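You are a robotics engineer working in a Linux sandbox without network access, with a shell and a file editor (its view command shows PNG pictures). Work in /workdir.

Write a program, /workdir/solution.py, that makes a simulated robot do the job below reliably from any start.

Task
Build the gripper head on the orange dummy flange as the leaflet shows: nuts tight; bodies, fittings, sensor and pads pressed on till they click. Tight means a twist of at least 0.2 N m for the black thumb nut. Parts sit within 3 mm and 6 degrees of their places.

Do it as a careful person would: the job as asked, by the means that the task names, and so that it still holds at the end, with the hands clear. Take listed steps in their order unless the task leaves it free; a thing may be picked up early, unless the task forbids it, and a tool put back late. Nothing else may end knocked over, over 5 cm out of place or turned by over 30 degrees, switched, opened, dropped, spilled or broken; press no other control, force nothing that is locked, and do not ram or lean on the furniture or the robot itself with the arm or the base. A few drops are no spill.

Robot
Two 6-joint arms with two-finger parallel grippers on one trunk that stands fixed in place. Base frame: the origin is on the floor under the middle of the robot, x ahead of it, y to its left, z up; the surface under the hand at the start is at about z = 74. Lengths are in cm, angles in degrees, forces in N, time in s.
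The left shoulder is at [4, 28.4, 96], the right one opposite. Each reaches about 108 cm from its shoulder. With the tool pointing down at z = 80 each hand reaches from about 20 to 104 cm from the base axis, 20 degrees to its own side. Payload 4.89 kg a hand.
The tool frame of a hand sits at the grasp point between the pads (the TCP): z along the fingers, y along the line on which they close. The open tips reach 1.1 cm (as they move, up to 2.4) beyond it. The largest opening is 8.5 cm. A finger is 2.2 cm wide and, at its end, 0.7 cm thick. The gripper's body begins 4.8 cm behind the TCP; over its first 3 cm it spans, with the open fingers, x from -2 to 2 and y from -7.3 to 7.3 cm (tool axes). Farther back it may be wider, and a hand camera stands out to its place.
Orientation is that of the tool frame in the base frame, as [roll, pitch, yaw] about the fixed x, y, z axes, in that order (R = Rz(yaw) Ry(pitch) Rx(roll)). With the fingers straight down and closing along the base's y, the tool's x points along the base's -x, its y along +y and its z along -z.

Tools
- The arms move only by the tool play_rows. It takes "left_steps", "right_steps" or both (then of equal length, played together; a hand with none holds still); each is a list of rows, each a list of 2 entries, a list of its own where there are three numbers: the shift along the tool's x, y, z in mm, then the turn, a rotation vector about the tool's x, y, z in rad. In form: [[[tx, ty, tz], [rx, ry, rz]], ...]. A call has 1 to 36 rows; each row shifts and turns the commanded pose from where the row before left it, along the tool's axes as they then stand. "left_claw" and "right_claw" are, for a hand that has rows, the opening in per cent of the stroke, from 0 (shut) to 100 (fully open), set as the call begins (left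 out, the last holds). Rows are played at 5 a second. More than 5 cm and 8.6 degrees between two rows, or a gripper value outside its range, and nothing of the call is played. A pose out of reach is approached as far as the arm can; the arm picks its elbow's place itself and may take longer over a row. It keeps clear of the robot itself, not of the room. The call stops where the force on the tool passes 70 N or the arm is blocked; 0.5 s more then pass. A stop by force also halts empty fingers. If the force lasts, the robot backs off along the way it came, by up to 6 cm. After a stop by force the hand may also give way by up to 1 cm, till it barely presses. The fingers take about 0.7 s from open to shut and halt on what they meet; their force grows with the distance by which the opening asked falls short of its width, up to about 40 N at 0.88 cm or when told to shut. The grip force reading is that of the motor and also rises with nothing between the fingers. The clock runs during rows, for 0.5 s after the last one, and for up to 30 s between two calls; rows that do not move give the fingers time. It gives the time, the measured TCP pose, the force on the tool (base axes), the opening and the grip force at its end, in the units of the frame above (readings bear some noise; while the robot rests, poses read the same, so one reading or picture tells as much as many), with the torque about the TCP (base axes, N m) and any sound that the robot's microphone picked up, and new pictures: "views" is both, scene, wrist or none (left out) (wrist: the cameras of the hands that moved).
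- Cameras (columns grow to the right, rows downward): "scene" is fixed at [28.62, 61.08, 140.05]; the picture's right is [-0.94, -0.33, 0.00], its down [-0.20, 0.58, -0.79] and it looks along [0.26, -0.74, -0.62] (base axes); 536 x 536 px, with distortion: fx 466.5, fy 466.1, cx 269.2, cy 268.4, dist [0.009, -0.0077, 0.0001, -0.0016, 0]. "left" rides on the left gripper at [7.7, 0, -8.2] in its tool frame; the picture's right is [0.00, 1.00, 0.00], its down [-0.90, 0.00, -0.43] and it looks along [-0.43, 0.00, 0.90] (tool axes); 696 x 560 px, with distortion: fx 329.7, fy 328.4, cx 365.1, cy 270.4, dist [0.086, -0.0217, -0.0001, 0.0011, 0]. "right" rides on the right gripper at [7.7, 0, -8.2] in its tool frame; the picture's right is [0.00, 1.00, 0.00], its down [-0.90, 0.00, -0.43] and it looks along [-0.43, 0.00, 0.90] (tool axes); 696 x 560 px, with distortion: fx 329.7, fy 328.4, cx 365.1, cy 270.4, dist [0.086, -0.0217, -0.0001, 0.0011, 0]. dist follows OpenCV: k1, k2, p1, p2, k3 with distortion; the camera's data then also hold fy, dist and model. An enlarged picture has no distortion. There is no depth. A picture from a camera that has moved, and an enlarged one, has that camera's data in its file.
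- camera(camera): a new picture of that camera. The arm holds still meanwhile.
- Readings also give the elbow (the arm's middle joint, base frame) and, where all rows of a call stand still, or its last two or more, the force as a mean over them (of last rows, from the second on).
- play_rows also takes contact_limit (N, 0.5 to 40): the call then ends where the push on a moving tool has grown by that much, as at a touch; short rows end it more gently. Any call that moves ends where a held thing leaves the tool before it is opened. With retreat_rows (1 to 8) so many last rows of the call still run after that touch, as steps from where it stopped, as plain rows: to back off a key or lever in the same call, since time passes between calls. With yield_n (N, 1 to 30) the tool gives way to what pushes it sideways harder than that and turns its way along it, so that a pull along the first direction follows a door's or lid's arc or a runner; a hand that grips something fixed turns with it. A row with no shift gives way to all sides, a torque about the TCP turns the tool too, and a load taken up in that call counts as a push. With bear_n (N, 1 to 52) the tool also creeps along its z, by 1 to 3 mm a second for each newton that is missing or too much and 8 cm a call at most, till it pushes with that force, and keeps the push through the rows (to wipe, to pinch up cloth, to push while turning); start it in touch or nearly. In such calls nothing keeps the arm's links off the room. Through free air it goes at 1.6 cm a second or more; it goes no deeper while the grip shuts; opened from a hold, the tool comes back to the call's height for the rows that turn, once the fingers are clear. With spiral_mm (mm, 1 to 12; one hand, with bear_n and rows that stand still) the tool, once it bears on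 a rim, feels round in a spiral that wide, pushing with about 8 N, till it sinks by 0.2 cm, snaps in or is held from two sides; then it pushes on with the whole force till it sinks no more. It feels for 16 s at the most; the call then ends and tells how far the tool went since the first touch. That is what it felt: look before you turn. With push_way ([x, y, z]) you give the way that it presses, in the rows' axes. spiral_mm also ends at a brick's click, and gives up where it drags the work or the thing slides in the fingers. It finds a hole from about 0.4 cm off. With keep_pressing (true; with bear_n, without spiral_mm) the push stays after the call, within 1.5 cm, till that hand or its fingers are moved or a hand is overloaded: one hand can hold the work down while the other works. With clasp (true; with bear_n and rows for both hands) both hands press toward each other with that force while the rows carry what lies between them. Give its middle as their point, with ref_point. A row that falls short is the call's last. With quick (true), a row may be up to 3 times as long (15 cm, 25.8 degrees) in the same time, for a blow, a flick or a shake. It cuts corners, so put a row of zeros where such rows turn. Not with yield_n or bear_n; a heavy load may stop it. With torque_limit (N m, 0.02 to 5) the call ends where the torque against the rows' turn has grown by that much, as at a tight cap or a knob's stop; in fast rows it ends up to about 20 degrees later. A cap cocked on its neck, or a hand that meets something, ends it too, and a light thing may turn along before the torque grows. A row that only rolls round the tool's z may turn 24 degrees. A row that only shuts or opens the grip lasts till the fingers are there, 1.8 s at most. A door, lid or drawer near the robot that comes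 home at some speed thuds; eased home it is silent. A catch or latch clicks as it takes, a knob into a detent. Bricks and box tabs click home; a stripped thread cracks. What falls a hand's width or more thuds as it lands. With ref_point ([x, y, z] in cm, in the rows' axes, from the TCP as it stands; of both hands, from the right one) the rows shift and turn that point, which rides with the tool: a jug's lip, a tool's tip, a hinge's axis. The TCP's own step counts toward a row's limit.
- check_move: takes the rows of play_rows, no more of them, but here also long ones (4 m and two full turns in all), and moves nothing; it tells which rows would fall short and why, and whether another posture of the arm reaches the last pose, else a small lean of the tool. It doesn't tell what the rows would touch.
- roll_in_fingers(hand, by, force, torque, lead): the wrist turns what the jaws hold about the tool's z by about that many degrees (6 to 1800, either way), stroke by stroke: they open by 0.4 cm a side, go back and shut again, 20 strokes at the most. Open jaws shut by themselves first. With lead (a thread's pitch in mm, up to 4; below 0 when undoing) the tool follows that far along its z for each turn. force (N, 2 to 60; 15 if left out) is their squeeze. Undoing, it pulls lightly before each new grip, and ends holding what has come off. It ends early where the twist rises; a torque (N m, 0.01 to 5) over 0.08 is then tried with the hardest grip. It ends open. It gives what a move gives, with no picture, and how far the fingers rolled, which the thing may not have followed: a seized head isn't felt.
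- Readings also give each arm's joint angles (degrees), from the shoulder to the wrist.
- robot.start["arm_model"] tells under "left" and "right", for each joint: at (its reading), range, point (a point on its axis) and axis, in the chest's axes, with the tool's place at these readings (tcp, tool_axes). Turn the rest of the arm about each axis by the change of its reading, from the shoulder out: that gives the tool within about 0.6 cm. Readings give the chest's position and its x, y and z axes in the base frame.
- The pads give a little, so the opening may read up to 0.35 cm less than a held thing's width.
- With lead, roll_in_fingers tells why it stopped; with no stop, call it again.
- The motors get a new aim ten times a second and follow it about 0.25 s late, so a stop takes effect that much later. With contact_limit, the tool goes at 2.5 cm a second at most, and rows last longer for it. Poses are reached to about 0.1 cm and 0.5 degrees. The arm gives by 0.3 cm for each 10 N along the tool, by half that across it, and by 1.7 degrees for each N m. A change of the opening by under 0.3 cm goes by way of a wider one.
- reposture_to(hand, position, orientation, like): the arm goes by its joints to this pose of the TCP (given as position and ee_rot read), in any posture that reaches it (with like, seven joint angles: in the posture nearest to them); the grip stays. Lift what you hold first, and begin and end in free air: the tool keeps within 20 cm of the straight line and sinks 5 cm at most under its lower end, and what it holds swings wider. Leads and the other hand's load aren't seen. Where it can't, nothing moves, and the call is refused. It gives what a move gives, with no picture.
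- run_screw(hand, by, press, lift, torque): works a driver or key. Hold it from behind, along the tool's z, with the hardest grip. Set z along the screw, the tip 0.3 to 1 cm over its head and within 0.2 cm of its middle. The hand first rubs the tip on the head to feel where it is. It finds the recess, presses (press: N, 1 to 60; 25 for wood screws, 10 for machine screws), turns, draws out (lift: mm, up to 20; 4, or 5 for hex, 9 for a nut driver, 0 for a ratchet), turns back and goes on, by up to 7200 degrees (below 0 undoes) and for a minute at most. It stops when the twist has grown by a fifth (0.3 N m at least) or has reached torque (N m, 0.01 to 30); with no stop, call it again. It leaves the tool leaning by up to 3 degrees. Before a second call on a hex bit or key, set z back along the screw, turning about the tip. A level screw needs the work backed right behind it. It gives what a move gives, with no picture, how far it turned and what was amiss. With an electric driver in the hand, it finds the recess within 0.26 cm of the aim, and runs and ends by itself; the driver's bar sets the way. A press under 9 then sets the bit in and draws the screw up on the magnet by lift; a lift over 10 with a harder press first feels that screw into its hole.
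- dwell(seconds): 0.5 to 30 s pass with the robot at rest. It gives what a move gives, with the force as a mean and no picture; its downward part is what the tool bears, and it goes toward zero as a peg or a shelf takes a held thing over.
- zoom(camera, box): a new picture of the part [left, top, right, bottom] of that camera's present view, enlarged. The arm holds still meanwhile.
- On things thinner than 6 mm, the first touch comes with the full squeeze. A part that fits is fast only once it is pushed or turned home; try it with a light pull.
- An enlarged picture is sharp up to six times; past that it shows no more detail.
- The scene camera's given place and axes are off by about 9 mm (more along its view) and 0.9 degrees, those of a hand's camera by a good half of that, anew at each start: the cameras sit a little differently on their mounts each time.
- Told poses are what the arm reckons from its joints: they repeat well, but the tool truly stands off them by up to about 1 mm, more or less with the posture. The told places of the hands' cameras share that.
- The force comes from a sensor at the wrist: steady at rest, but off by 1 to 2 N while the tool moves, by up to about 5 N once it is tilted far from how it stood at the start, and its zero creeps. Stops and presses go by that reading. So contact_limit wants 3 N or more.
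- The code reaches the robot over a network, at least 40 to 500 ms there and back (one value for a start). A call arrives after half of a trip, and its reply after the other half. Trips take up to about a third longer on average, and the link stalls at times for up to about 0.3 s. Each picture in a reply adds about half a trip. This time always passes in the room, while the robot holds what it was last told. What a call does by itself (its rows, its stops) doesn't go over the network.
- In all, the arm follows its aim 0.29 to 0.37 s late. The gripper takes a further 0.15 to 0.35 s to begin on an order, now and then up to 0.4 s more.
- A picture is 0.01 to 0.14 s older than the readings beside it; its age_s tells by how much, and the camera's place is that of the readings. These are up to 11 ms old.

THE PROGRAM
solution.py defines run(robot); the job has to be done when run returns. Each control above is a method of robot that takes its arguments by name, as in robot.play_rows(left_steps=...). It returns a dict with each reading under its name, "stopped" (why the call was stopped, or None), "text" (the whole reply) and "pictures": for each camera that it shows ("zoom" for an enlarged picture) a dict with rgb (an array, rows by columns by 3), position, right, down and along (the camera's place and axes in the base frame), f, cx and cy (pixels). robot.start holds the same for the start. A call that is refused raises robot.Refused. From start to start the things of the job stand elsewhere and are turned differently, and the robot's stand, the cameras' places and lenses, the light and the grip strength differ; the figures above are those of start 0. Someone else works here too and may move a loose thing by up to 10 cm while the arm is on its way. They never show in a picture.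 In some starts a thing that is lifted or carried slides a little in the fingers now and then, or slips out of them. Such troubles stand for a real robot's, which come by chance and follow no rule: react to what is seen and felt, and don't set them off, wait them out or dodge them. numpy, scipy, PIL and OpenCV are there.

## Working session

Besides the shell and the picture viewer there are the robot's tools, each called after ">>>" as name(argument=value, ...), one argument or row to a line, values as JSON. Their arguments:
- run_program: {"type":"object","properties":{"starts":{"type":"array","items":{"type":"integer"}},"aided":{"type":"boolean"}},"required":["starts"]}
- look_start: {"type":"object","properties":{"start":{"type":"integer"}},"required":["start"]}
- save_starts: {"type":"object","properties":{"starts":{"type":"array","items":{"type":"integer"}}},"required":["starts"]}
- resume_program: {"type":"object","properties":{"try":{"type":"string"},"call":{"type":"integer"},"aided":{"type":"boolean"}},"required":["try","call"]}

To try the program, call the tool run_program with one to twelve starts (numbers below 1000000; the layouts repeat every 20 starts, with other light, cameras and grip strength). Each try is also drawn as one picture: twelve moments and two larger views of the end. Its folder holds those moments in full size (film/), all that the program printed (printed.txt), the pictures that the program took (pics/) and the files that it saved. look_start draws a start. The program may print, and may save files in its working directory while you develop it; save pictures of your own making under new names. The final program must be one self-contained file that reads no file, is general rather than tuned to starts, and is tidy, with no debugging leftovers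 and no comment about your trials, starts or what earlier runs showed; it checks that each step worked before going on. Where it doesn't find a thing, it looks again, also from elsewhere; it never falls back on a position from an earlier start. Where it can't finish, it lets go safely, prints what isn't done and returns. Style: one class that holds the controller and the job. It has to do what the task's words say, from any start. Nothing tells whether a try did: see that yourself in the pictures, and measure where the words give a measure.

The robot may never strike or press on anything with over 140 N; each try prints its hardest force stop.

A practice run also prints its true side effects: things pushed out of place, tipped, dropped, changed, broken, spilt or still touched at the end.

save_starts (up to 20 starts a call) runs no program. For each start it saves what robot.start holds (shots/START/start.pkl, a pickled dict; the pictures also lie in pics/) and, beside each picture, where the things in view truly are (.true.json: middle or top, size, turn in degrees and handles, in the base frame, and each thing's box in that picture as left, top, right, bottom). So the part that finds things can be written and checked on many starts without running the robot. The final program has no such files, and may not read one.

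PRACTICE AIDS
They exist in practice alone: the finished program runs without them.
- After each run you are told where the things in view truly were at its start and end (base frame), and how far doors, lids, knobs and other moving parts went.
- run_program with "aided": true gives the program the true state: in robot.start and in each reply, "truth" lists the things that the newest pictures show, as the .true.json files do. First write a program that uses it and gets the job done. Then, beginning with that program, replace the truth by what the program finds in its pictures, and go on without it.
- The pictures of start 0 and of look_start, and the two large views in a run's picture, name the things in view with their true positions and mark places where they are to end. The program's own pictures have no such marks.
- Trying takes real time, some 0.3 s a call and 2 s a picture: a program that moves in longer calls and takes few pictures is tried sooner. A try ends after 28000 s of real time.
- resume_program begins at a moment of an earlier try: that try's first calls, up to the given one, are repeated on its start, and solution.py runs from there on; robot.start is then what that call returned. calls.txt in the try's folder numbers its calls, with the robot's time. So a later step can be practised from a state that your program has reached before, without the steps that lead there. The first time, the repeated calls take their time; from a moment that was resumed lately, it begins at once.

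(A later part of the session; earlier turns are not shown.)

```bash
cd /workdir; cat src/50_motion.py src/60_job.py
```

```text
# -------------------------------------------------------------------------------------------- the job

HANDS = ("left", "right")
STILL = np.zeros(6)
LIFT = shift(z=7.5)
ATTEMPTS = 16
SEATED = 0.3

# Where to try next when a part lands on the rim of its seat: along the finger pads, and across them.
PECKS = [(0, 0), (0, 0), (0.08, 0), (-0.08, 0), (0.16, 0), (-0.16, 0), (0.04, 0.07), (-0.04, -0.07), (-0.04, 0.07),
         (0.04, -0.07), (0.25, 0), (-0.25, 0)]


def rounded(step):
    return np.r_[np.round(step[:3], 2), np.round(step[3:], 4)]


class Setback(Exception):
    """A step did not work and has to be made good."""


class GripperHeadJob:
    """Holds the robot, what is known of the bench, and the steps of the job."""

    def __init__(self, robot):
        self.robot = robot
        self.reply = robot.start
        self.commanded = {hand: self.measured(hand) for hand in HANDS}
        self.sounds = []
        self.arms = {hand: arm_of(robot.start, hand) for hand in HANDS}
        self.corrections = {hand: np.eye(4) for hand in HANDS}
        self.rests = {}
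        self.grips = {kind: grips_of(kind) for kind in FORMS}
        self.seats = leaflet_seats()
        self.bench = None
        self.flanges = {}
        self.leaflet = None
        self.loose = []
        self.mounted = []
        self.failed_grips = []
        self.load = None
        self.hand = None

    # ---- the robot

    def call(self, name, **arguments):
        """Calls a control of the robot, and keeps its readings and what it heard."""
        reply = getattr(self.robot, name)(**arguments)
        for heard in re.findall(r"heard: (.*)", reply.get("text") or ""):
            self.sounds += heard.split(", ")
        if name not in ("camera", "zoom"):
            self.reply = reply
        return reply

    def measured(self, hand=None):
        hand = hand or self.hand
        pose = shift(*self.reply[f"{hand}_position"])
        pose[:3, :3] = Rotation.from_euler("xyz", self.reply[f"{hand}_ee_rot"], degrees=True).as_matrix()
        return pose

    def tool(self, hand=None):
        return self.commanded[hand or self.hand]

    def gap(self, hand=None):
        return float(np.clip(self.reply[f"{hand or self.hand}_finger_gap"], 0, STROKE))

    def play(self, steps, gap=None, **options):
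        """Plays steps of the working tool, rounded as the robot rounds them.  Returns why it stopped, if it did."""
        steps = [rounded(step) for step in steps]
        options[f"{self.hand}_steps"] = [[(10 * step[:3]).tolist(), step[3:].tolist()] for step in steps]
        if gap is not None:
            options[f"{self.hand}_claw"] = float(np.clip(100 * gap / STROKE, 0, 100))
        stopped = self.call("play_rows", **options)["stopped"] or ""
        reckoned = np.linalg.multi_dot([self.tool()] + [twist(step) for step in steps])
        self.commanded[self.hand] = self.measured() if stopped else reckoned
        return stopped

    def follow(self, poses, gap=None, settle=0, **options):
        """Leads the tool through the poses, one a row.  Tells whether it got to the last."""
        poses = list(poses) + [poses[-1]] * settle
        for first in range(0, len(poses), 36):
            tool, steps = self.tool(), []
            for pose in poses[first:first + 36]:
                steps.append(rounded(untwist(inverse(tool) @ pose)))
                tool = tool @ twist(steps[-1])
            if self.play(steps, gap, **options) or not is_near(self.measured(), tool, 0.8, 2):
                return False
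        return True

    def glide(self, goal, step=1.5, **options):
        """A straight move."""
        arm = self.arms[self.hand]
        start, end = tool_numbers(arm, self.tool()), tool_numbers(arm, goal)
        end[3] = start[3] + (end[3] - start[3] + 180) % 360 - 180
        return self.follow(sweep(start, end, step), **options)

    def look(self, point=None, radius=None):
        """A view from the working hand's camera, enlarged round a point if one is given."""
        if point is None:
            picture = self.call("camera", camera=self.hand)["pictures"][self.hand]
        else:
            lens = self.robot.start["pictures"][self.hand]
            size = np.array(lens["rgb"].shape[1::-1])
            local = apply(inverse(self.tool() @ CAMERA_MOUNT @ self.corrections[self.hand]), point)
            depth = max(local[2], 3.0)
            half = np.clip(lens["f"] * radius / depth, 60, size / 2)
            middle = np.clip(lens["f"] * local[:2] / depth + [lens["cx"], lens["cy"]], half, size - half)
            box = np.rint(np.r_[middle - half, middle + half]).astype(int).tolist()
            picture = self.call("zoom", camera=self.hand, box=box)["pictures"]["zoom"]
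        return self.hand_view(self.hand, picture)

    def hand_view(self, hand, picture):
        tool = self.commanded[hand] = told_camera(picture) @ inverse(CAMERA_MOUNT)
        view = view_of(picture, self.corrections[hand], [Record(form=hand_shape(self.gap(hand)), pose=tool)])
        view.tool = tool
        return view

    # ---- keeping clear

    def on_bench(self, *forms):
        if self.bench is None:
            return []
        leaflet = self.leaflet or Record(form=LEAFLET_RANGE, pose=self.bench)
        return [leaflet if form is LEAFLET else Record(form=form, pose=self.bench) for form in forms]

    def things(self, *left_out):
        """All that stands on the bench."""
        parts = [part for part in self.loose + self.mounted if not is_among(part, left_out)]
        return self.on_bench(FLANGE, RACKS, LEAFLET, MACHINE) + parts

    def arm_room(self, hand, tools, idle=None):
        """For each tool pose, how far the arm's links stay from everything; below zero if it is out of reach."""
        posture = postures(self.arms[hand], tools)
        room = clearance(posture.balls[:, :-3], self.on_bench(WALL, MACHINE, LEAFLET, TABLE_TOP), 6) - 0.6
        room = np.minimum(room, posture.balls[:, :17, 2].min(axis=1) - MAT_LEVEL - 7)
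        body = carried(tools, hand_balls(STROKE)[-7:])
        room = np.minimum(room, balls_apart(body, posture.balls[:, -10:]) - 2)
        other = HANDS[hand == "left"]
        idle = self.rests.get(other) if idle is None else idle
        if idle is not None:
            theirs = np.concatenate([postures(self.arms[other], idle[None]).balls,
                                     carried(idle[None], np.r_[hand_balls(STROKE)[-7:], [[0, 0, -4, 7]]])], axis=1)
            room = np.minimum(room, balls_apart(np.concatenate([body, posture.balls[:, :17]], axis=1), theirs) - 3)
        return np.where(posture.reached, room, -9.0)

    def room(self, hand, tools, gap, things, load=None, idle=None):
        """For each tool pose, how far arm, hand and load stay from the things and the furniture."""
        balls = hand_balls(gap)
        if load is not None:
            points = apply(load.grip, load.form.cloud)
            balls = np.vstack([balls, np.c_[points, np.zeros(len(points))][::1 + len(points) // 300]])
        fixed = self.on_bench(WALL, TABLE_TOP) + [Record(form=STAND, pose=np.eye(4))]
        wrist = postures(self.arms[hand], tools).balls[:, 6:17]
        balls = np.concatenate([carried(tools, balls), wrist], axis=1)
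        return np.minimum(clearance(balls, things + fixed), self.arm_room(hand, tools, idle) + 1)

    def route(self, goal, gap):
        """Tool poses that lead to the goal clear of everything, by way of higher places if need be."""
        arm, things, idle = self.arms[self.hand], self.things(), self.tool(HANDS[self.hand == "left"])

        def room(tools):
            return self.room(self.hand, tools, gap, things, self.load, idle)

        def is_free(a, b):
            if (a, b) not in legs:
                tools = sweep(stops[a], stops[b], 1.2, 4)
                wanted = np.full(len(tools), 2.0)
                for pose, tight in zip(ends, tightness):
                    way = np.linalg.norm(tools[:, :3, 3] - pose[:3, 3], axis=1)
                    wanted = np.minimum(wanted, tight - 0.15 + 0.04 * np.maximum(way - 12, 0))
                legs[a, b] = postures(arm, tools[2:]).reached.all() and bool((room(tools) >= wanted).all())
            return legs[a, b]

        ends, legs = np.array([self.tool(), goal]), {}
        tightness = room(ends)
        start, end = (tool_numbers(arm, pose) for pose in ends)
        stops, firsts, lasts = [start, end], [0], [1]
        for numbers, chosen in ((start, firsts), (end, lasts)):
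            inward = unit((arm.base - numbers[:3]) * [1, 1, 0] - [0, arm.base[1], 0])
            for height, back, level in itertools.product((88, 93, 99, 106, 118), (0, 4, 12, 25), (1, 0)):
                if height > numbers[2] - 6 and (level or back):
                    chosen.append(len(stops))
                    stops.append(np.r_[(numbers[:3] + back * inward)[:2], height, numbers[3], level * numbers[4:]])
        weights = np.array([1, 1, 1, 0.2, 0.3, 0.3])
        ways = [list(dict.fromkeys([0, a, b, 1])) for a in firsts for b in lasts]
        ways.sort(key=lambda way: np.linalg.norm(np.diff([stops[k] for k in way], axis=0) * weights, axis=1).sum())
        for way in ways:
            pairs = list(zip(way, way[1:]))
            if all(is_free(*pair) for pair in pairs[::2] + pairs[1::2]):
                pace = 2.5 if self.load else 3.5
                return np.concatenate([sweep(stops[a], stops[b], pace, 7) for a, b in pairs])
        return None

    def travel(self, goal, gap=None, settle=1):
        poses = self.route(goal, max(self.gap(), gap or 0))
        return poses is not None and self.follow(poses, gap, settle)

    def choose_rests(self):
        """Where each arm waits while the other works."""
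        for hand, side in zip(HANDS, (1, -1)):
            places = itertools.product((108, 116, 124), (32, 26, 20), (36, 42))
            tools = np.array([tool_pose([x, side * y, z]) for z, y, x in places])
            self.rests[hand] = tools[np.argmax(np.minimum(self.room(hand, tools, STROKE, self.things()), 2.5))]

    def use(self, hand):
        """Makes a hand the working one, after sending the other to its rest."""
        if hand != self.hand:
            self.hand = HANDS[hand == "left"]
            if distance(self.tool(), self.rests[self.hand]) > 2:
                self.travel(self.rests[self.hand], settle=0)
            self.hand = hand

    def viewpoints(self, hand, point, away, yaw=None, tilt=(0, 0)):
        """Free tool poses from which the camera sees a point past the fingers, each with its cost, best first."""
        arm = self.arms[hand]
        if yaw is None:
            yaw = 0.5 * np.degrees(np.arctan2(point[1] - arm.base[1], point[0] - arm.base[0]))
        aim = shift(*(-CAMERA_MOUNT[:3, 3] - away * unit(np.array([-0.16, 0, 1]))))
        leans = (0, -12, 12, -24, 24, -38, 38)
        options = np.array(list(itertools.product((0, -30, 30, -70, 70), leans, leans)), float)
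        tools = np.array([tool_pose(point, yaw + option[0], option[1:] + tilt) @ aim for option in options])
        costs = np.linalg.norm(options * [0.3, 1, 1], axis=1)
        order = [k for k in np.argsort(costs)[self.arm_room(hand, tools)[np.argsort(costs)] > 1][:30]]
        free = self.room(hand, tools[order], STROKE, self.things()) > 1.9 if order else []
        return [(costs[k], tools[k]) for k, fine in zip(order, free) if fine]

    def look_at(self, point, away, radius, hands=HANDS, **bearing):
        """Takes the handiest camera to where it sees a point well.  Returns the view, or None."""
        options = [(cost + 8 * (hand != self.hand), hand, tool) for hand in hands
                   for cost, tool in self.viewpoints(hand, point, away, **bearing)[:3]]
        for _, hand, tool in sorted(options, key=lambda option: option[0]):
            self.use(hand)
            if self.travel(tool, STROKE, settle=2):
                return self.look(point, radius)
        return None

    # ---- finding things

    def find_bench(self):
        """Finds the flange in the first pictures, or else while the hands look about."""
        pictures = self.robot.start["pictures"]
        self.bench = find_flange([view_of(pictures["scene"], np.eye(4))]
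                                 + [self.hand_view(hand, pictures[hand]) for hand in HANDS])
        for x, (self.hand, side) in itertools.product((55, 42, 68), zip(HANDS, (1, -1))):
            if self.bench is None and self.travel(tool_pose([x, 22 * side - 8, 114])):
                scene = view_of(self.call("camera", camera="scene")["pictures"]["scene"], np.eye(4))
                self.bench = find_flange([self.look(), scene])
        self.hand = None
        return self.bench is not None

    def calibrate_camera(self, hand):
        """Looks at the flange from several sides to learn how the hand's camera sits."""
        views = []
        for yaw, tilt in ((-75, (0, 0)), (0, (0, -28)), (0, (0, 8)), (75, (0, 0))):
            view = self.look_at(apply(self.bench, [0, 0, 3]), 28, 15, [hand], yaw=yaw, tilt=tilt)
            views += [view] if view else []
        flange, correction = calibrate(views, self.bench, self.corrections[hand])
        if len(views) < 3 or agreement(views, FLANGE, flange).edges < 0.7:
            return False
        self.flanges[hand], self.corrections[hand] = flange, correction
        poses = list(self.flanges.values())
        self.bench = shift(*np.mean(poses, axis=0)[:2, 3], MAT_LEVEL) @ turn("z", heading(np.mean(poses, axis=0)))
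        for seat in self.open_seats():
            seat.pose = self.bench @ seat.place
        return True

    def views_of(self, places):
        views = [self.look_at(apply(self.bench, [x, y, 1]), 33, 17.5, list(self.flanges)) for x, y in places]
        return [view for view in views if view]

    def views_round(self, point, away, radius):
        """Views of a point from three sides."""
        views = [self.look_at(point, away, radius, list(self.flanges), tilt=tilt) for tilt in ((22, 0), (0, -30), (-22, 0))]
        return [view for view in views if view]

    def open_seats(self):
        return [seat for seat in self.seats if not is_among(seat, self.mounted)]

    def missing(self):
        """The kinds of the parts that are needed and whose places are not known."""
        needed, known = (Counter(part.kind for part in parts) for parts in (self.open_seats(), self.loose))
        return list((needed - known).elements())

    def review(self, views, anywhere=False):
        """Forgets the loose parts whose places the views show empty, and adds the missing ones that they show.

        Those are sought on the table or, with anywhere, also on top of what stands there."""
        for part in list(self.loose):
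            match = measure(views, part.kind, part.pose, self.things(part)).match
            if match.length > 5 * part.form.radius and match.edges < 0.4:
                self.forget(part)
                P("   forgot", part.kind, fm(middle_of(part)), match)
        things = self.things()
        supports = [thing for thing in things if anywhere and is_among(thing.form, BROAD)]
        for part in find_parts(views, self.bench, things, self.missing(), supports):
            part.pose = grounded(part, self.bench)
            self.loose.append(part)
            NOTE("found", views[-1], part, part)

    def forget(self, part):
        self.loose = [other for other in self.loose if other is not part]

    def survey(self):
        """Looks over the whole bench for the parts."""
        views = []
        for hand, places in (("right", [(0, -16), (0, -33), (18, -35), (-17, -33), (-17, -16), (-17, 1), (0, 1)]),
                             ("left", [(0, 18), (18, 24), (0, 33), (-17, 35), (-17, 18)])):
            if hand not in self.flanges:
                self.calibrate_camera(hand)
            views += self.views_of(places)
        self.leaflet = self.leaflet or Record(form=LEAFLET, pose=find_leaflet(views, self.bench))
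        self.review(views)

    def search(self, point):
        """Looks for missing parts round a point, then over the whole bench, then from close by round the flange."""
        self.review(self.views_round(np.r_[point[:2], MAT_LEVEL + 1], 29, 14), True)
        if self.missing():
            self.survey()
        for x, y in ((5, -10), (5, 10), (-4, 0), (0, -27), (6, 0)):
            if self.missing():
                self.review(self.views_round(apply(self.bench, [x, y, 1]), 27, 12), True)

    # ---- choosing a grip

    def rate(self, hand, poses, grips, things, slacks):
        """For each grip, the best of the part's poses to use it in: the tool pose, the opening and the cost."""
        tools = (poses[:, None] @ grips.tools).reshape(-1, 4, 4)
        widths = np.tile(grips.widths, len(poses))
        slopes = np.degrees(np.arccos(np.clip(-tools[:, 2, 2], -1, 1)))
        posture = postures(self.arms[hand], tools)
        costs, openings = np.full(len(tools), np.inf), np.zeros(len(tools))
        for width in set(widths):
            index = np.flatnonzero(posture.reached & (widths == width) & (slopes < 63) & (abs(tools[:, 2, 1]) < 0.3))
            index = index[self.room(hand, tools[index], width, things) > 0.08] if len(index) else index
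            for rank, slack in enumerate(slacks):
                if len(index):
                    raised = (np.array([shift(z=z) for z in (0.6, 1.7, 3.2, 5, 8)])[:, None] @ tools[index]).reshape(-1, 4, 4)
                    room = self.room(hand, raised, width + 2 * slack, things).reshape(5, -1).min(axis=0)
                    cost = np.where(room > 0.12, 7 * rank + 40 * np.maximum(0.65 - room, 0), np.inf)
                    better = index[cost < costs[index]]
                    costs[index], openings[better] = np.minimum(costs[index], cost), width + 2 * slack
                    index = index[cost > 7 * (rank + 1)]
        costs += 0.4 * slopes + 6 * (posture.spin / 150) ** 2 + 0.5 * np.maximum(np.abs(posture.bend - 87) - 55, 0)
        costs += 60 * np.repeat(poses[:, 2, 3] - poses[0, 2, 3], len(grips.costs))
        for failed in self.failed_grips:
            costs += 40 * (np.abs(tools - failed) * [3, 3, 3, 1] < 1).all(axis=(1, 2))
        best = costs.reshape(len(poses), -1).argmin(axis=0) * len(grips.costs) + np.arange(len(grips.costs))
        return Record(tools=tools[best], openings=openings[best], costs=costs[best])

    def plan_with(self, hand, grips, part, goal):
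        things = self.things(part)
        take = self.rate(hand, alike(part.kind, part.pose), grips, things, (0.9, 0.5, 0.25))
        usable = np.flatnonzero(np.isfinite(take.costs))
        if not len(usable):
            return None
        grips = some_of(grips, usable)
        drops = (0,) if goal.host or part.kind in SLENDER and not is_lying(goal.pose) else (0, 0.25, 0.6, 1.1)
        poses = np.concatenate([shift(z=drop) @ alike(part.kind, goal.pose) for drop in drops])
        put = self.rate(hand, poses, grips, things, (0.4, 0.2))
        costs = grips.costs + take.costs[usable] + 1.5 * put.costs + 4 * (hand != self.hand)
        k = costs.argmin()
        return Record(part=part, goal=goal, hand=hand, cost=costs[k], width=grips.widths[k], grip=inverse(grips.tools[k]),
                      take=take.tools[usable[k]], opening=take.openings[usable[k]], put=put.tools[k], release=put.openings[k])

    def plan(self, part, goal):
        """The best way to take a part up so that it can be put down in the goal's pose, or None."""
        grips = self.grips[part.kind]
        best = cheapest(self.plan_with(hand, some_of(grips, grips.costs < 11), part, goal) for hand in self.flanges)
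        if best and best.cost < 25:
            return best
        return cheapest(self.plan_with(hand, grips, part, goal) for hand in self.flanges)

    def free_places(self, part):
        """Ways in which a part could rest on the mat with room round it, the handiest place first."""
        grid = ground_grid(self.bench, (-21, 8, -32, 33), 2, 0).reshape(-1, 3)
        things = self.things(part)
        room = clearance(np.c_[grid + 0.5 * UP, np.zeros(len(grid))][:, None], things, 7)
        costs = 0.1 * np.linalg.norm(grid[:, :2] - [56, self.bench[1, 3] / 2], axis=1) - room
        while np.isfinite(costs.min()):
            place = grid[costs.argmin()]
            costs[np.linalg.norm(grid - place, axis=1) < 7] = np.inf
            for rotation, period in RESTS[part.kind]:
                for yaw in range(0, period if period > 90 else 1, 45):
                    pose = resting(part.form, turn("z", yaw + heading(self.bench)) @ rotation, place)
                    goal = Record(kind=part.kind, form=part.form, pose=pose, depth=0.0, host=None)
                    if clearance(points_of(goal), things) > 1:
                        yield goal

    def detour(self, part):
        """The best way to bring a part to a place on the mat from which it is easier to put on."""
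        seat = next(seat for seat in self.open_seats() if seat.kind == part.kind)
        plans = []
        for place in itertools.islice(self.free_places(part), 36):
            plan = self.plan(part, place)
            if plan:
                onward = self.plan(place, seat)
                plan.cost += onward.cost if onward else 300 + lean(place.pose)
                plans.append(plan)
                if cheapest(plans).cost < 60 + 10 * len(plans):
                    break
        return cheapest(plans)

    def choose(self, seat):
        """What to do next for a seat: take a part straight there, or first to a better place, or clear its way."""
        parts = [part for part in self.loose if part.kind == seat.kind]
        parts = [part for part in parts if middle_of(part)[2] > MAT_LEVEL + DISC_TOP] or parts
        plan = cheapest(self.plan(part, seat) for part in parts) or cheapest(self.detour(part) for part in parts)
        nearness = [(clearance(points_of(other), parts, 9), other) for other in self.loose if other.kind != seat.kind]
        for apart, other in sorted(nearness, key=lambda entry: entry[0]):
            if not plan and apart < 6:
                plan = self.detour(other)
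        return plan
```

```bash
cd /workdir; cat src/10_geometry.py src/20_models.py
```

```text
"""Builds the gripper head on the dummy flange, in the order of the leaflet.

Every thing is known by its shape.  The hand cameras are calibrated on the flange, the parts are found by
matching their edges in the pictures, and each part is measured again in the fingers before it is put on.
Lengths are in cm, angles in degrees and poses are 4 x 4 matrices in the base frame.
"""
import itertools
import re
from collections import Counter
from types import SimpleNamespace as Record

import cv2
import numpy as np
from scipy.spatial.transform import Rotation

# ---------------------------------------------------------------------------------------------- poses

UP = np.array([0.0, 0.0, 1.0])


def shift(x=0.0, y=0.0, z=0.0):
    pose = np.eye(4)
    pose[:3, 3] = x, y, z
    return pose


def twist(vector):
    """The pose for a shift (cm) and a rotation vector (rad), given as six numbers."""
    pose = shift(*vector[:3])
    pose[:3, :3] = cv2.Rodrigues(np.array(vector[3:], float))[0]
    return pose


def untwist(pose):
    return np.r_[pose[:3, 3], Rotation.from_matrix(pose[:3, :3]).as_rotvec()]


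def turn(axis, degrees):
    vector = np.zeros(6)
    vector[3 + "xyz".index(axis)] = np.radians(degrees)
    return twist(vector)


def inverse(pose):
    back = np.eye(4)
    back[:3, :3] = pose[:3, :3].T
    back[:3, 3] = -pose[:3, :3].T @ pose[:3, 3]
    return back


def apply(pose, points):
    return np.asarray(points, float) @ pose[:3, :3].T + pose[:3, 3]


def moved_to(pose, position):
    moved = pose.copy()
    moved[:3, 3] = position
    return moved


def angle_between(a, b):
    cosine = (np.trace(a[:3, :3].T @ b[:3, :3]) - 1) / 2
    return float(np.degrees(np.arccos(np.clip(cosine, -1, 1))))


def distance(a, b):
    return float(np.linalg.norm(a[:3, 3] - b[:3, 3]))


def is_near(a, b, apart, degrees):
    return distance(a, b) < apart and angle_between(a, b) < degrees


def lean(pose):
    """The angle between the pose's z and the vertical."""
    return float(np.degrees(np.arccos(np.clip(pose[2, 2], -1, 1))))


def is_lying(pose):
    return 30 < lean(pose) < 150


def heading(pose):
    return float(np.degrees(np.arctan2(pose[1, 0], pose[0, 0])))


def unit(vectors):
    return vectors / np.maximum(np.linalg.norm(vectors, axis=-1, keepdims=True), 1e-9)


# --------------------------------------------------------------------------------------------- shapes

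def rectangle(length, width, z, x=0.0, y=0.0):
    return np.array([[x + a * length / 2, y + b * width / 2, z] for a, b in ((1, 1), (-1, 1), (-1, -1), (1, -1))])


def circle(diameter, z, x=0.0, y=0.0, sides=20):
    angles = np.arange(sides) * 2 * np.pi / sides
    return np.c_[x + diameter / 2 * np.cos(angles), y + diameter / 2 * np.sin(angles), np.full(sides, float(z))]


def solid(foot, top, colour):
    """The convex piece between two outlines that both run anticlockwise."""
    sides = unit(np.cross(np.roll(foot, -1, 0) - foot, top - foot))
    cap = unit(np.cross(top[1] - top[0], top[2] - top[1]))
    normals = np.vstack([sides, -cap, cap])
    offsets = np.einsum("ij,ij->i", normals, np.vstack([foot, foot[0], top[0]]))
    return Record(foot=foot, top=top, normals=normals, offsets=offsets, colour=colour)


def block(length, width, z0, z1, colour=None, x=0.0, y=0.0):
    return solid(rectangle(length, width, z0, x, y), rectangle(length, width, z1, x, y), colour)


def rod(diameter, z0, z1, colour, x=0.0, y=0.0, sides=20, tip=None):
    return solid(circle(diameter, z0, x, y, sides), circle(tip or diameter, z1, x, y, sides), colour)


def edges_of(pieces, marks):
    """Each edge as (start, end, normal of one face, normal of the other, whether it is a crease)."""
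    for piece in pieces:
        count = len(piece.foot)
        for i in range(count):
            j = (i + 1) % count
            yield piece.foot[i], piece.foot[j], piece.normals[i], piece.normals[-2], True
            yield piece.top[i], piece.top[j], piece.normals[i], piece.normals[-1], True
            yield piece.foot[j], piece.top[j], piece.normals[i], piece.normals[j], count <= 6
    for mark in marks:
        normal = unit(np.cross(mark[1] - mark[0], mark[2] - mark[1]))
        for start, end in zip(mark, np.roll(mark, -1, 0)):
            yield start, end, normal, normal, True


def fractions(length, step):
    count = max(1, int(round(length / step)))
    return (np.arange(count) + 0.5) / count


def skin_of(piece, step):
    """Points spread over the faces of a piece, with the normals there."""
    count = len(piece.foot)
    quads = [(piece.foot[i], piece.foot[(i + 1) % count], piece.top[i], piece.top[(i + 1) % count], piece.normals[i])
             for i in range(0, count, 1 if count <= 6 else 2)]
    for ring, normal in ((piece.foot, piece.normals[-2]), (piece.top, piece.normals[-1])):
        a, b, c, d = (ring[k * count // 4] for k in range(4))
        quads.append((a, b, d, c, normal))
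    points, normals = [], []
    for a, b, c, d, normal in quads:
        grid = np.meshgrid(fractions(np.linalg.norm(b - a), step), fractions(np.linalg.norm(c - a), step))
        s, t = (part.reshape(-1, 1) for part in grid)
        points.append((a + (b - a) * s) * (1 - t) + (c + (d - c) * s) * t)
        normals.append(np.tile(normal, (len(s), 1)))
    return np.vstack(points), np.vstack(normals)


def outside(form, points):
    """About how far points, given in the shape's frame, lie outside it; below zero inside."""
    heights = points @ form.normals.T - form.offsets
    return np.maximum.reduceat(heights, form.firsts, axis=1).min(axis=1)


def shape(pieces, marks=(), step=0.2):
    """A shape made of convex pieces and of outlines marked on them, sampled along its edges and faces."""
    form = Record(pieces=pieces, step=step, normals=np.vstack([p.normals for p in pieces]),
                  offsets=np.concatenate([p.offsets for p in pieces]),
                  firsts=np.cumsum([0] + [len(p.offsets) for p in pieces[:-1]]),
                  corners=np.vstack([ring for p in pieces for ring in (p.foot, p.top)]))
    rows = []
    for start, end, one, other, crease in edges_of(pieces, marks):
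        length = np.linalg.norm(end - start)
        stops = fractions(length, step)
        common = np.r_[(end - start) / length, one, other, crease, length / len(stops)]
        rows.append(np.c_[start + stops[:, None] * (end - start), np.tile(common, (len(stops), 1))])
    rows = np.vstack(rows)
    form.points, form.along, form.one, form.other = rows[:, 0:3], rows[:, 3:6], rows[:, 6:9], rows[:, 9:12]
    form.crease, form.length = rows[:, 12] > 0, rows[:, 13]
    skins = [skin_of(piece, 2 * step) for piece in pieces]
    points, normals = np.vstack([s[0] for s in skins]), np.vstack([s[1] for s in skins])
    colours = np.concatenate([[piece.colour or ""] * len(s[0]) for piece, s in zip(pieces, skins)])
    bare = outside(form, points + 0.03 * normals) > 0
    form.skin, form.skin_normals, form.skin_colours = points[bare], normals[bare], colours[bare]
    cloud = np.vstack([form.corners, form.points, form.skin])
    form.cloud = cloud[np.unique(np.round(cloud / (1.5 * step)), axis=0, return_index=True)[1]]
    form.middle = (form.corners.min(0) + form.corners.max(0)) / 2
    form.radius = float(np.linalg.norm(form.corners - form.middle, axis=1).max())
    return form


def hidden_by(form, points, eye, margin=-0.015):
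    """Which of the points the shape hides from the eye; all in the shape's frame."""
    here = (points @ form.normals.T - form.offsets - margin).astype(np.float32)
    there = (form.normals @ eye - form.offsets - margin).astype(np.float32)
    drop = here - there
    cut = here / np.where(np.abs(drop) < 1e-9, 1e-9, drop)
    enter = np.maximum.reduceat(np.where(drop >= 0, cut, 0), form.firsts, axis=1)
    leave = np.minimum.reduceat(np.where(drop < 0, cut, 1), form.firsts, axis=1)
    return (np.maximum(enter, 0) < np.minimum(leave, 1)).any(axis=1)


# ---------------------------------------------------------------------------------- the bench and parts
# The bench frame lies on the mat under the flange's middle: x away from the robot, y along the flange.
# A part's frame lies in the middle of its underside, with z up as it is mounted.

MAT_LEVEL = 74.2
MAT_THICKNESS = 0.2
MAT = (-25.3, 10.68, -41.97, 38.48)
TABLE = (-26.94, 32.78, -42.9, 100.0)
STUD, STUD_TOP, POST, PORT, SLOT = 2.8, 8.37, 12.2, 7.4, 1.6
DISC_TOP, PLATE_TOP, BEAM_TOP = 4.5, 5.32, 6.72
NUT_LEAD = 0.17  # a little more than the thread's pitch, so that the nut is pushed on lightly
BOTH = (-1, 1)


def region(x0, x1, y0, y1, z0, z1):
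    return block(x1 - x0, y1 - y0, z0, z1, None, (x0 + x1) / 2, (y0 + y1) / 2)


def pin(diameter, z0, z1, tip, x=0.0, y=0.0):
    return [rod(diameter, z0, z1 - 0.13, "steel", x, y, 12), rod(diameter, z1 - 0.13, z1, "steel", x, y, 12, tip)]


FLANGE = shape(
    [block(7.97, 30.94, 0, 0.87, "orange"), rod(5.24, 0.87, 3.61, "black", sides=28),
     rod(7.79, 3.61, DISC_TOP, "steel", sides=48)]
    + [rod(2.14, 0.87, 5.27, "black", y=side * POST) for side in BOTH]
    + [piece for side in BOTH for piece in pin(0.6, DISC_TOP, STUD_TOP, 0.4, y=side * STUD)],
    [circle(0.87, 1.0, a * 2.9, b * 14.3, 12) for a in BOTH for b in BOTH], 0.3)
RACKS = shape(
    [block(3.2, 14, 0, 1.5, None, -6, -27.5), block(3.6, 17, 0, 1.5, None, 3, -27.5)],
    [circle(0.9, 1.5, -6, -27.5 + 5 * k) for k in (-1, 0, 1)]
    + [rectangle(0.95, 1.74, 1.5, 3, -27.5 + 4.5 * k) for k in (-1.5, -0.5, 0.5, 1.5)], 0.4)
LEAFLET = shape([solid(rectangle(17, 42, 0, 20.25, -7), rectangle(0.3, 42, 25.5, 28.5, -7), None),
                 region(11.75, 31.1, -28, 14, -0.2, 0)], step=0.6)
LEAFLET_RANGE = shape([solid(rectangle(20, 54, 0, 20.7, -6), rectangle(2, 54, 25.5, 28.5, -6), None)], step=60)
MACHINE = shape([region(-5.3, 20.5, 40.3, 70, -0.2, 12.5), region(-6.6, -5.3, 42, 54, 4.5, 8.5),
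                 region(-1, 19, 42, 62.5, 12.5, 22.5), region(1, 19, 42, 48, 22.5, 38)], step=3)
WALL = shape([region(-120, 120, -80, -48, -74, 150)], step=60)
TABLE_TOP = shape([region(*TABLE, -8, -MAT_THICKNESS), region(*MAT, -MAT_THICKNESS, 0)], step=0.5)

FORMS = {
    "plate": shape([block(8.4, 4.8, 0, 0.8, "brown")], [circle(0.68, 0.8, side * STUD) for side in BOTH]),
    "beam": shape(
        [block(30, 3.62, 0, 1.38, "steel")]
        + [piece for side in BOTH for off in (-1.1, 1.1) for piece in pin(0.5, 1.38, 2.29, 0.3, side * POST + off)],
        [circle(0.67, 1.38, side * STUD) for side in BOTH] + [circle(0.79, 1.38, k * PORT) for k in (-1, 0, 1)], 0.25),
    "nut": shape([rod(1.6, 0, 0.45, "black"), rod(2.42, 0.45, 1.47, "black", sides=32)],
                 [circle(0.66, 1.47), circle(0.66, 0)[::-1]], 0.15),
    "body": shape(
        [block(3.97, 5.38, 0, 2.98, "black")],
        [rectangle(1.74, 0.93, 2.98, 0, side * SLOT) for side in BOTH] + [circle(0.58, 0, 1.1 * side)[::-1] for side in BOTH]
        + [apply(turn("z", yaw) @ turn("y", 90), mark) for yaw in (0, 180)
           for mark in (rectangle(0.62, 5.04, 2, -2.31), circle(0.6, 2, -1, -1.7, 12), circle(0.6, 2, -1, 1.7, 12))], 0.17),
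    "fitting": shape(
        [rod(0.8, 0, 1, "steel", sides=16), rod(1.72, 1, 1.58, "steel", sides=6), rod(1.36, 1.58, 2.26, "steel"),
         rod(1.58, 2.26, 3.62, "blue"), rod(1.58, 3.62, 3.75, "blue", tip=1.34)], [circle(0.6, 3.75, sides=12)], 0.15),
    "sensor": shape(
        [rod(0.8, 0, 1, "steel", sides=16), rod(1.79, 1, 1.3, "steel", sides=6), rod(1.19, 1.3, 3.07, "steel"),
         rod(1.3, 3.07, 6.07, "yellow"), rod(1.3, 6.07, 6.17, "yellow", tip=1.12)], step=0.15),
    "jaw": shape(
        [block(1.6, 0.8, 0, 1.41, "steel"), block(2.2, 1.3, 1.41, 1.9, "steel"), block(1.6, 0.8, 1.9, 4.42, "steel"),
         solid(rectangle(1.6, 0.8, 4.42), rectangle(1.37, 0.57, 4.55), "steel")], step=0.15),
    "pad": shape([block(2.28, 1.49, 0, 2.17, "orange")], [rectangle(1.7, 0.9, 0)[::-1]], 0.15),
}

BROAD = [FLANGE, RACKS, FORMS["plate"], FORMS["beam"], FORMS["body"]]

# How each kind can rest, upright first, and after how many degrees round the vertical it then looks the same.
RESTS = {kind: [(turn(axis, degrees), period) for axis, degrees, period in rests] for kind, rests in {
    "plate": [("x", 0, 180)],
    "beam": [("x", 0, 180), ("x", 90, 360)],
    "nut": [("x", 0, 1), ("x", 180, 1), ("x", 90, 360), ("x", 48, 360)],
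    "body": [("x", 0, 180), ("x", 180, 180), ("x", 90, 360), ("y", 90, 360)],
    "fitting": [("x", 0, 60), ("x", 180, 60), ("x", 89, 360)],
    "sensor": [("x", 0, 60), ("x", 91.5, 360)],
    "jaw": [("x", 0, 180), ("x", 95.7, 360), ("y", 96.8, 360)],
    "pad": [("x", 0, 180), ("x", 180, 180), ("x", 90, 360), ("y", 90, 360)],
}.items()}


# ------------------------------------------------------------------------------------ the hand and arm

STROKE = 8.5
TOOL_DOWN = turn("y", 180)
CAMERA_MOUNT = shift(7.67, 0, -8.1) @ turn("z", 90) @ turn("x", -25.5)
STAND = shape([region(-30, 17, -56, 56, 0, 80)], step=60)


def tip_reach(gap):
    """How far the finger tips stand beyond the TCP at an opening; the fingers swing on links."""
    return float(np.sqrt(5.75 ** 2 - (gap / 2 - 0.57) ** 2) - 3.3)


def hand_shape(gap):
    """The hand as its own camera sees it, a little larger than it is."""
    tip, pieces = tip_reach(gap), [block(5, 15, -12, -5.8)]
    for side in BOTH:
        inner = gap / 2 - 0.06
        pieces += [solid(rectangle(2.5, 2.0, tip - 4, 0, side * (inner + 1.0)),
                         rectangle(2.5, 1.1, tip + 0.15, 0, side * (inner + 0.55)), None),
                   block(4.2, 4.2, -9, tip - 3.7, y=side * (inner + 1.8))]
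    return shape(pieces, step=5)


def hand_balls(gap):
    """The hand as balls (x, y, z, radius) in the tool frame; the pads are points on their faces."""
    tip, half = tip_reach(gap), gap / 2
    finger = [(x, half + y, tip - z, 0) for x in np.linspace(-1.1, 1.1, 5) for y in (0, 0.75)
              for z in (0, 0.5, 1.1, 1.8, 2.7, 3.6)]
    finger += [(x, half + y, tip - z, 0.6) for x in (-0.4, 0.4) for y, z in ((0.65, 2.2), (0.8, 3.2))]
    finger += [(x, half + y, tip - z, 0.75) for x in (-1.25, 0, 1.25) for y, z in ((0.8, 4.5), (1.7, 4.7), (2.5, 5.1))]
    finger += [(x, half / 2 + 1, tip / 2 - 6.1, 1) for x in (-1, 1)]
    finger += [(0, half / 2 + 4.2, tip - 7.3, 1.4), (0, 5.8, 1.8 * tip - 10.7, 1.4), (0, 2.5, -8.6, 2.5)]
    body = [(0, 0, -10.3, 4.1), (0, 0, -13.5, 4.4), (0, 0, -17, 4.4), (0, 0, -21, 4.4), (0, 0, -26.2, 4.4),
            (8.3, 0, -9.4, 2.4), (5.5, 0, -11, 1.6)]
    return np.vstack([finger, np.array(finger) * [1, -1, 1, 1], body])


def arm_of(start, hand):
    """The lengths of an arm, from the robot's model of it."""
    model = start["arm_model"][hand]
    points = np.array(model["point"]) @ np.array(start["chest axes"]) + start["chest position"]
    across = np.array(model["axis"][1]) @ np.array(start["chest axes"])
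    offsets = (points - points[0]) @ across
    flat = points - offsets[:, None] * across
    tcp = np.array(model["tcp"]) @ np.array(start["chest axes"]) + start["chest position"]
    pointing = np.array(model["tool_axes"])[2] @ np.array(start["chest axes"])
    length = abs((tcp - points[5]) @ pointing)
    return Record(base=points[0], upper=np.linalg.norm(flat[3] - flat[0]), fore=np.linalg.norm(flat[4] - flat[3]),
                  shoulder=offsets[1], offset=offsets[5], hand=length,
                  wrist=np.linalg.norm(tcp - length * pointing - points[5]))


def postures(arm, tools):
    """For a stack of tool poses: whether the arm reaches them, its links as balls, and the wrist's angles."""
    pointing = tools[:, :3, 2]
    centre = tools[:, :3, 3] - arm.hand * pointing
    offset = centre - arm.base
    radius = np.maximum(np.hypot(offset[:, 0], offset[:, 1]), 20)
    swing = np.arctan2(offset[:, 1], offset[:, 0]) - np.arcsin(arm.offset / radius)
    ahead = np.c_[np.cos(swing), np.sin(swing), 0 * swing]
    across = np.cross(UP, ahead)
    link = unit(np.cross(pointing, across))
    wrist = centre - arm.wrist * link - arm.offset * across
    out, up = np.einsum("ij,ij->i", wrist - arm.base, ahead), wrist[:, 2] - arm.base[2]
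    cosine = (out ** 2 + up ** 2 - arm.upper ** 2 - arm.fore ** 2) / (2 * arm.upper * arm.fore)
    bend = np.arccos(np.clip(cosine, -1, 1))
    rise = np.arctan2(up, out) + np.arctan2(arm.fore * np.sin(bend), arm.upper + arm.fore * np.cos(bend))
    elbow = arm.base + arm.upper * (np.cos(rise)[:, None] * ahead + np.sin(rise)[:, None] * UP)
    spin = np.degrees(np.arctan2(-np.einsum("ij,ij->i", tools[:, :3, 1], link),
                                 -np.einsum("ij,ij->i", tools[:, :3, 0], link)))
    reached = ((bend > np.radians(16)) & (bend < np.radians(153)) & (np.abs(spin) < 168) & (out > 8)
               & (np.abs(np.einsum("ij,ij->i", pointing, across)) < 0.88) & (rise < np.radians(175)))
    inward = np.sign(arm.offset) * across
    links = [(elbow + (wrist - elbow) * t, 4.0) for t in np.linspace(0, 1, 9)]
    links += [(wrist + k * inward, 4.2) for k in (-2, 3, 8, 12.5)]
    links += [(centre - k * link, 4.2) for k in (0, 4, 8, 12)]
    links += [(elbow + k * inward, 5.8) for k in (2, 8, 14)]
    links += [(arm.base + arm.shoulder * across + (elbow - arm.base) * t, 5.5) for t in np.linspace(0, 0.9, 7)]
    links += [(arm.base + 0 * elbow + k * UP, 6.5) for k in (-12, -6, 1)]
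    balls = np.stack([np.c_[place, np.full(len(tools), size)] for place, size in links], axis=1)
    return Record(reached=reached, balls=balls, spin=spin, swing=np.degrees(swing), bend=np.degrees(bend))


def carried(tools, balls):
    """Balls given in the tool frame, placed at each of the tool poses."""
    centres = balls[:, :3] @ tools[:, :3, :3].transpose(0, 2, 1) + tools[:, None, :3, 3]
    return np.concatenate([centres, np.broadcast_to(balls[:, 3:], centres.shape[:2] + (1,))], axis=2)


def balls_apart(some, others):
    """For each row, the least gap between two sets of balls."""
    centres = np.linalg.norm(some[:, :, None, :3] - others[:, None, :, :3], axis=3)
    return (centres - some[:, :, None, 3] - others[:, None, :, 3]).min(axis=(1, 2))


def clearance(balls, things, most=3.0):
    """For each row of balls, how near it comes to any of the things."""
    flat = balls.reshape(-1, 4)
    free = np.full(len(flat), float(most))
    x, y, z, radius = np.ascontiguousarray(flat.T)
    reach = radius + most
    for thing in things:
        corners = apply(thing.pose, thing.form.corners)
        low, high = corners.min(0), corners.max(0)
        near = np.flatnonzero((z - reach < high[2]) & (y + reach > low[1]) & (y - reach < high[1]))
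        near = near[(x[near] + reach[near] > low[0]) & (x[near] - reach[near] < high[0])]
        for chunk in np.array_split(near, 1 + len(near) // 20000) if len(near) else ():
            gaps = outside(thing.form, apply(inverse(thing.pose), flat[chunk, :3])) - radius[chunk]
            free[chunk] = np.minimum(free[chunk], gaps)
    return free.reshape(balls.shape[:-1]).min(axis=-1)


def tool_pose(position, yaw=0.0, tilt=(0.0, 0.0)):
    """The tool pointing down, turned by yaw and then tilted by a level rotation vector."""
    return twist([*position, *np.radians(tilt), 0]) @ turn("z", yaw) @ TOOL_DOWN


def tool_numbers(arm, tool):
    """Position, yaw and tilt of a tool pose; the yaw counts whole turns as the wrist does."""
    axis = np.cross(-UP, tool[:3, 2])
    tilt = unit(axis)[:2] * np.arccos(np.clip(-tool[2, 2], -1, 1))
    yaw = heading(inverse(twist([0, 0, 0, *tilt, 0])) @ tool @ TOOL_DOWN)
    posture = postures(arm, tool[None])
    yaw += 360 * round((posture.swing[0] + posture.spin[0] - yaw) / 360)
    return np.r_[tool[:3, 3], yaw, np.degrees(tilt)]


def sweep(start, end, step=1.5, degrees=5.0):
    """The tool poses on the way between two sets of tool numbers, the first left out."""
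    way = end - start
    count = int(np.ceil(max(np.linalg.norm(way[:3]) / step, np.linalg.norm(way[3:]) / degrees, 1)))
    return np.array([tool_pose(q[:3], q[3], q[4:]) for q in start + way * np.arange(1, count + 1)[:, None] / count])
```

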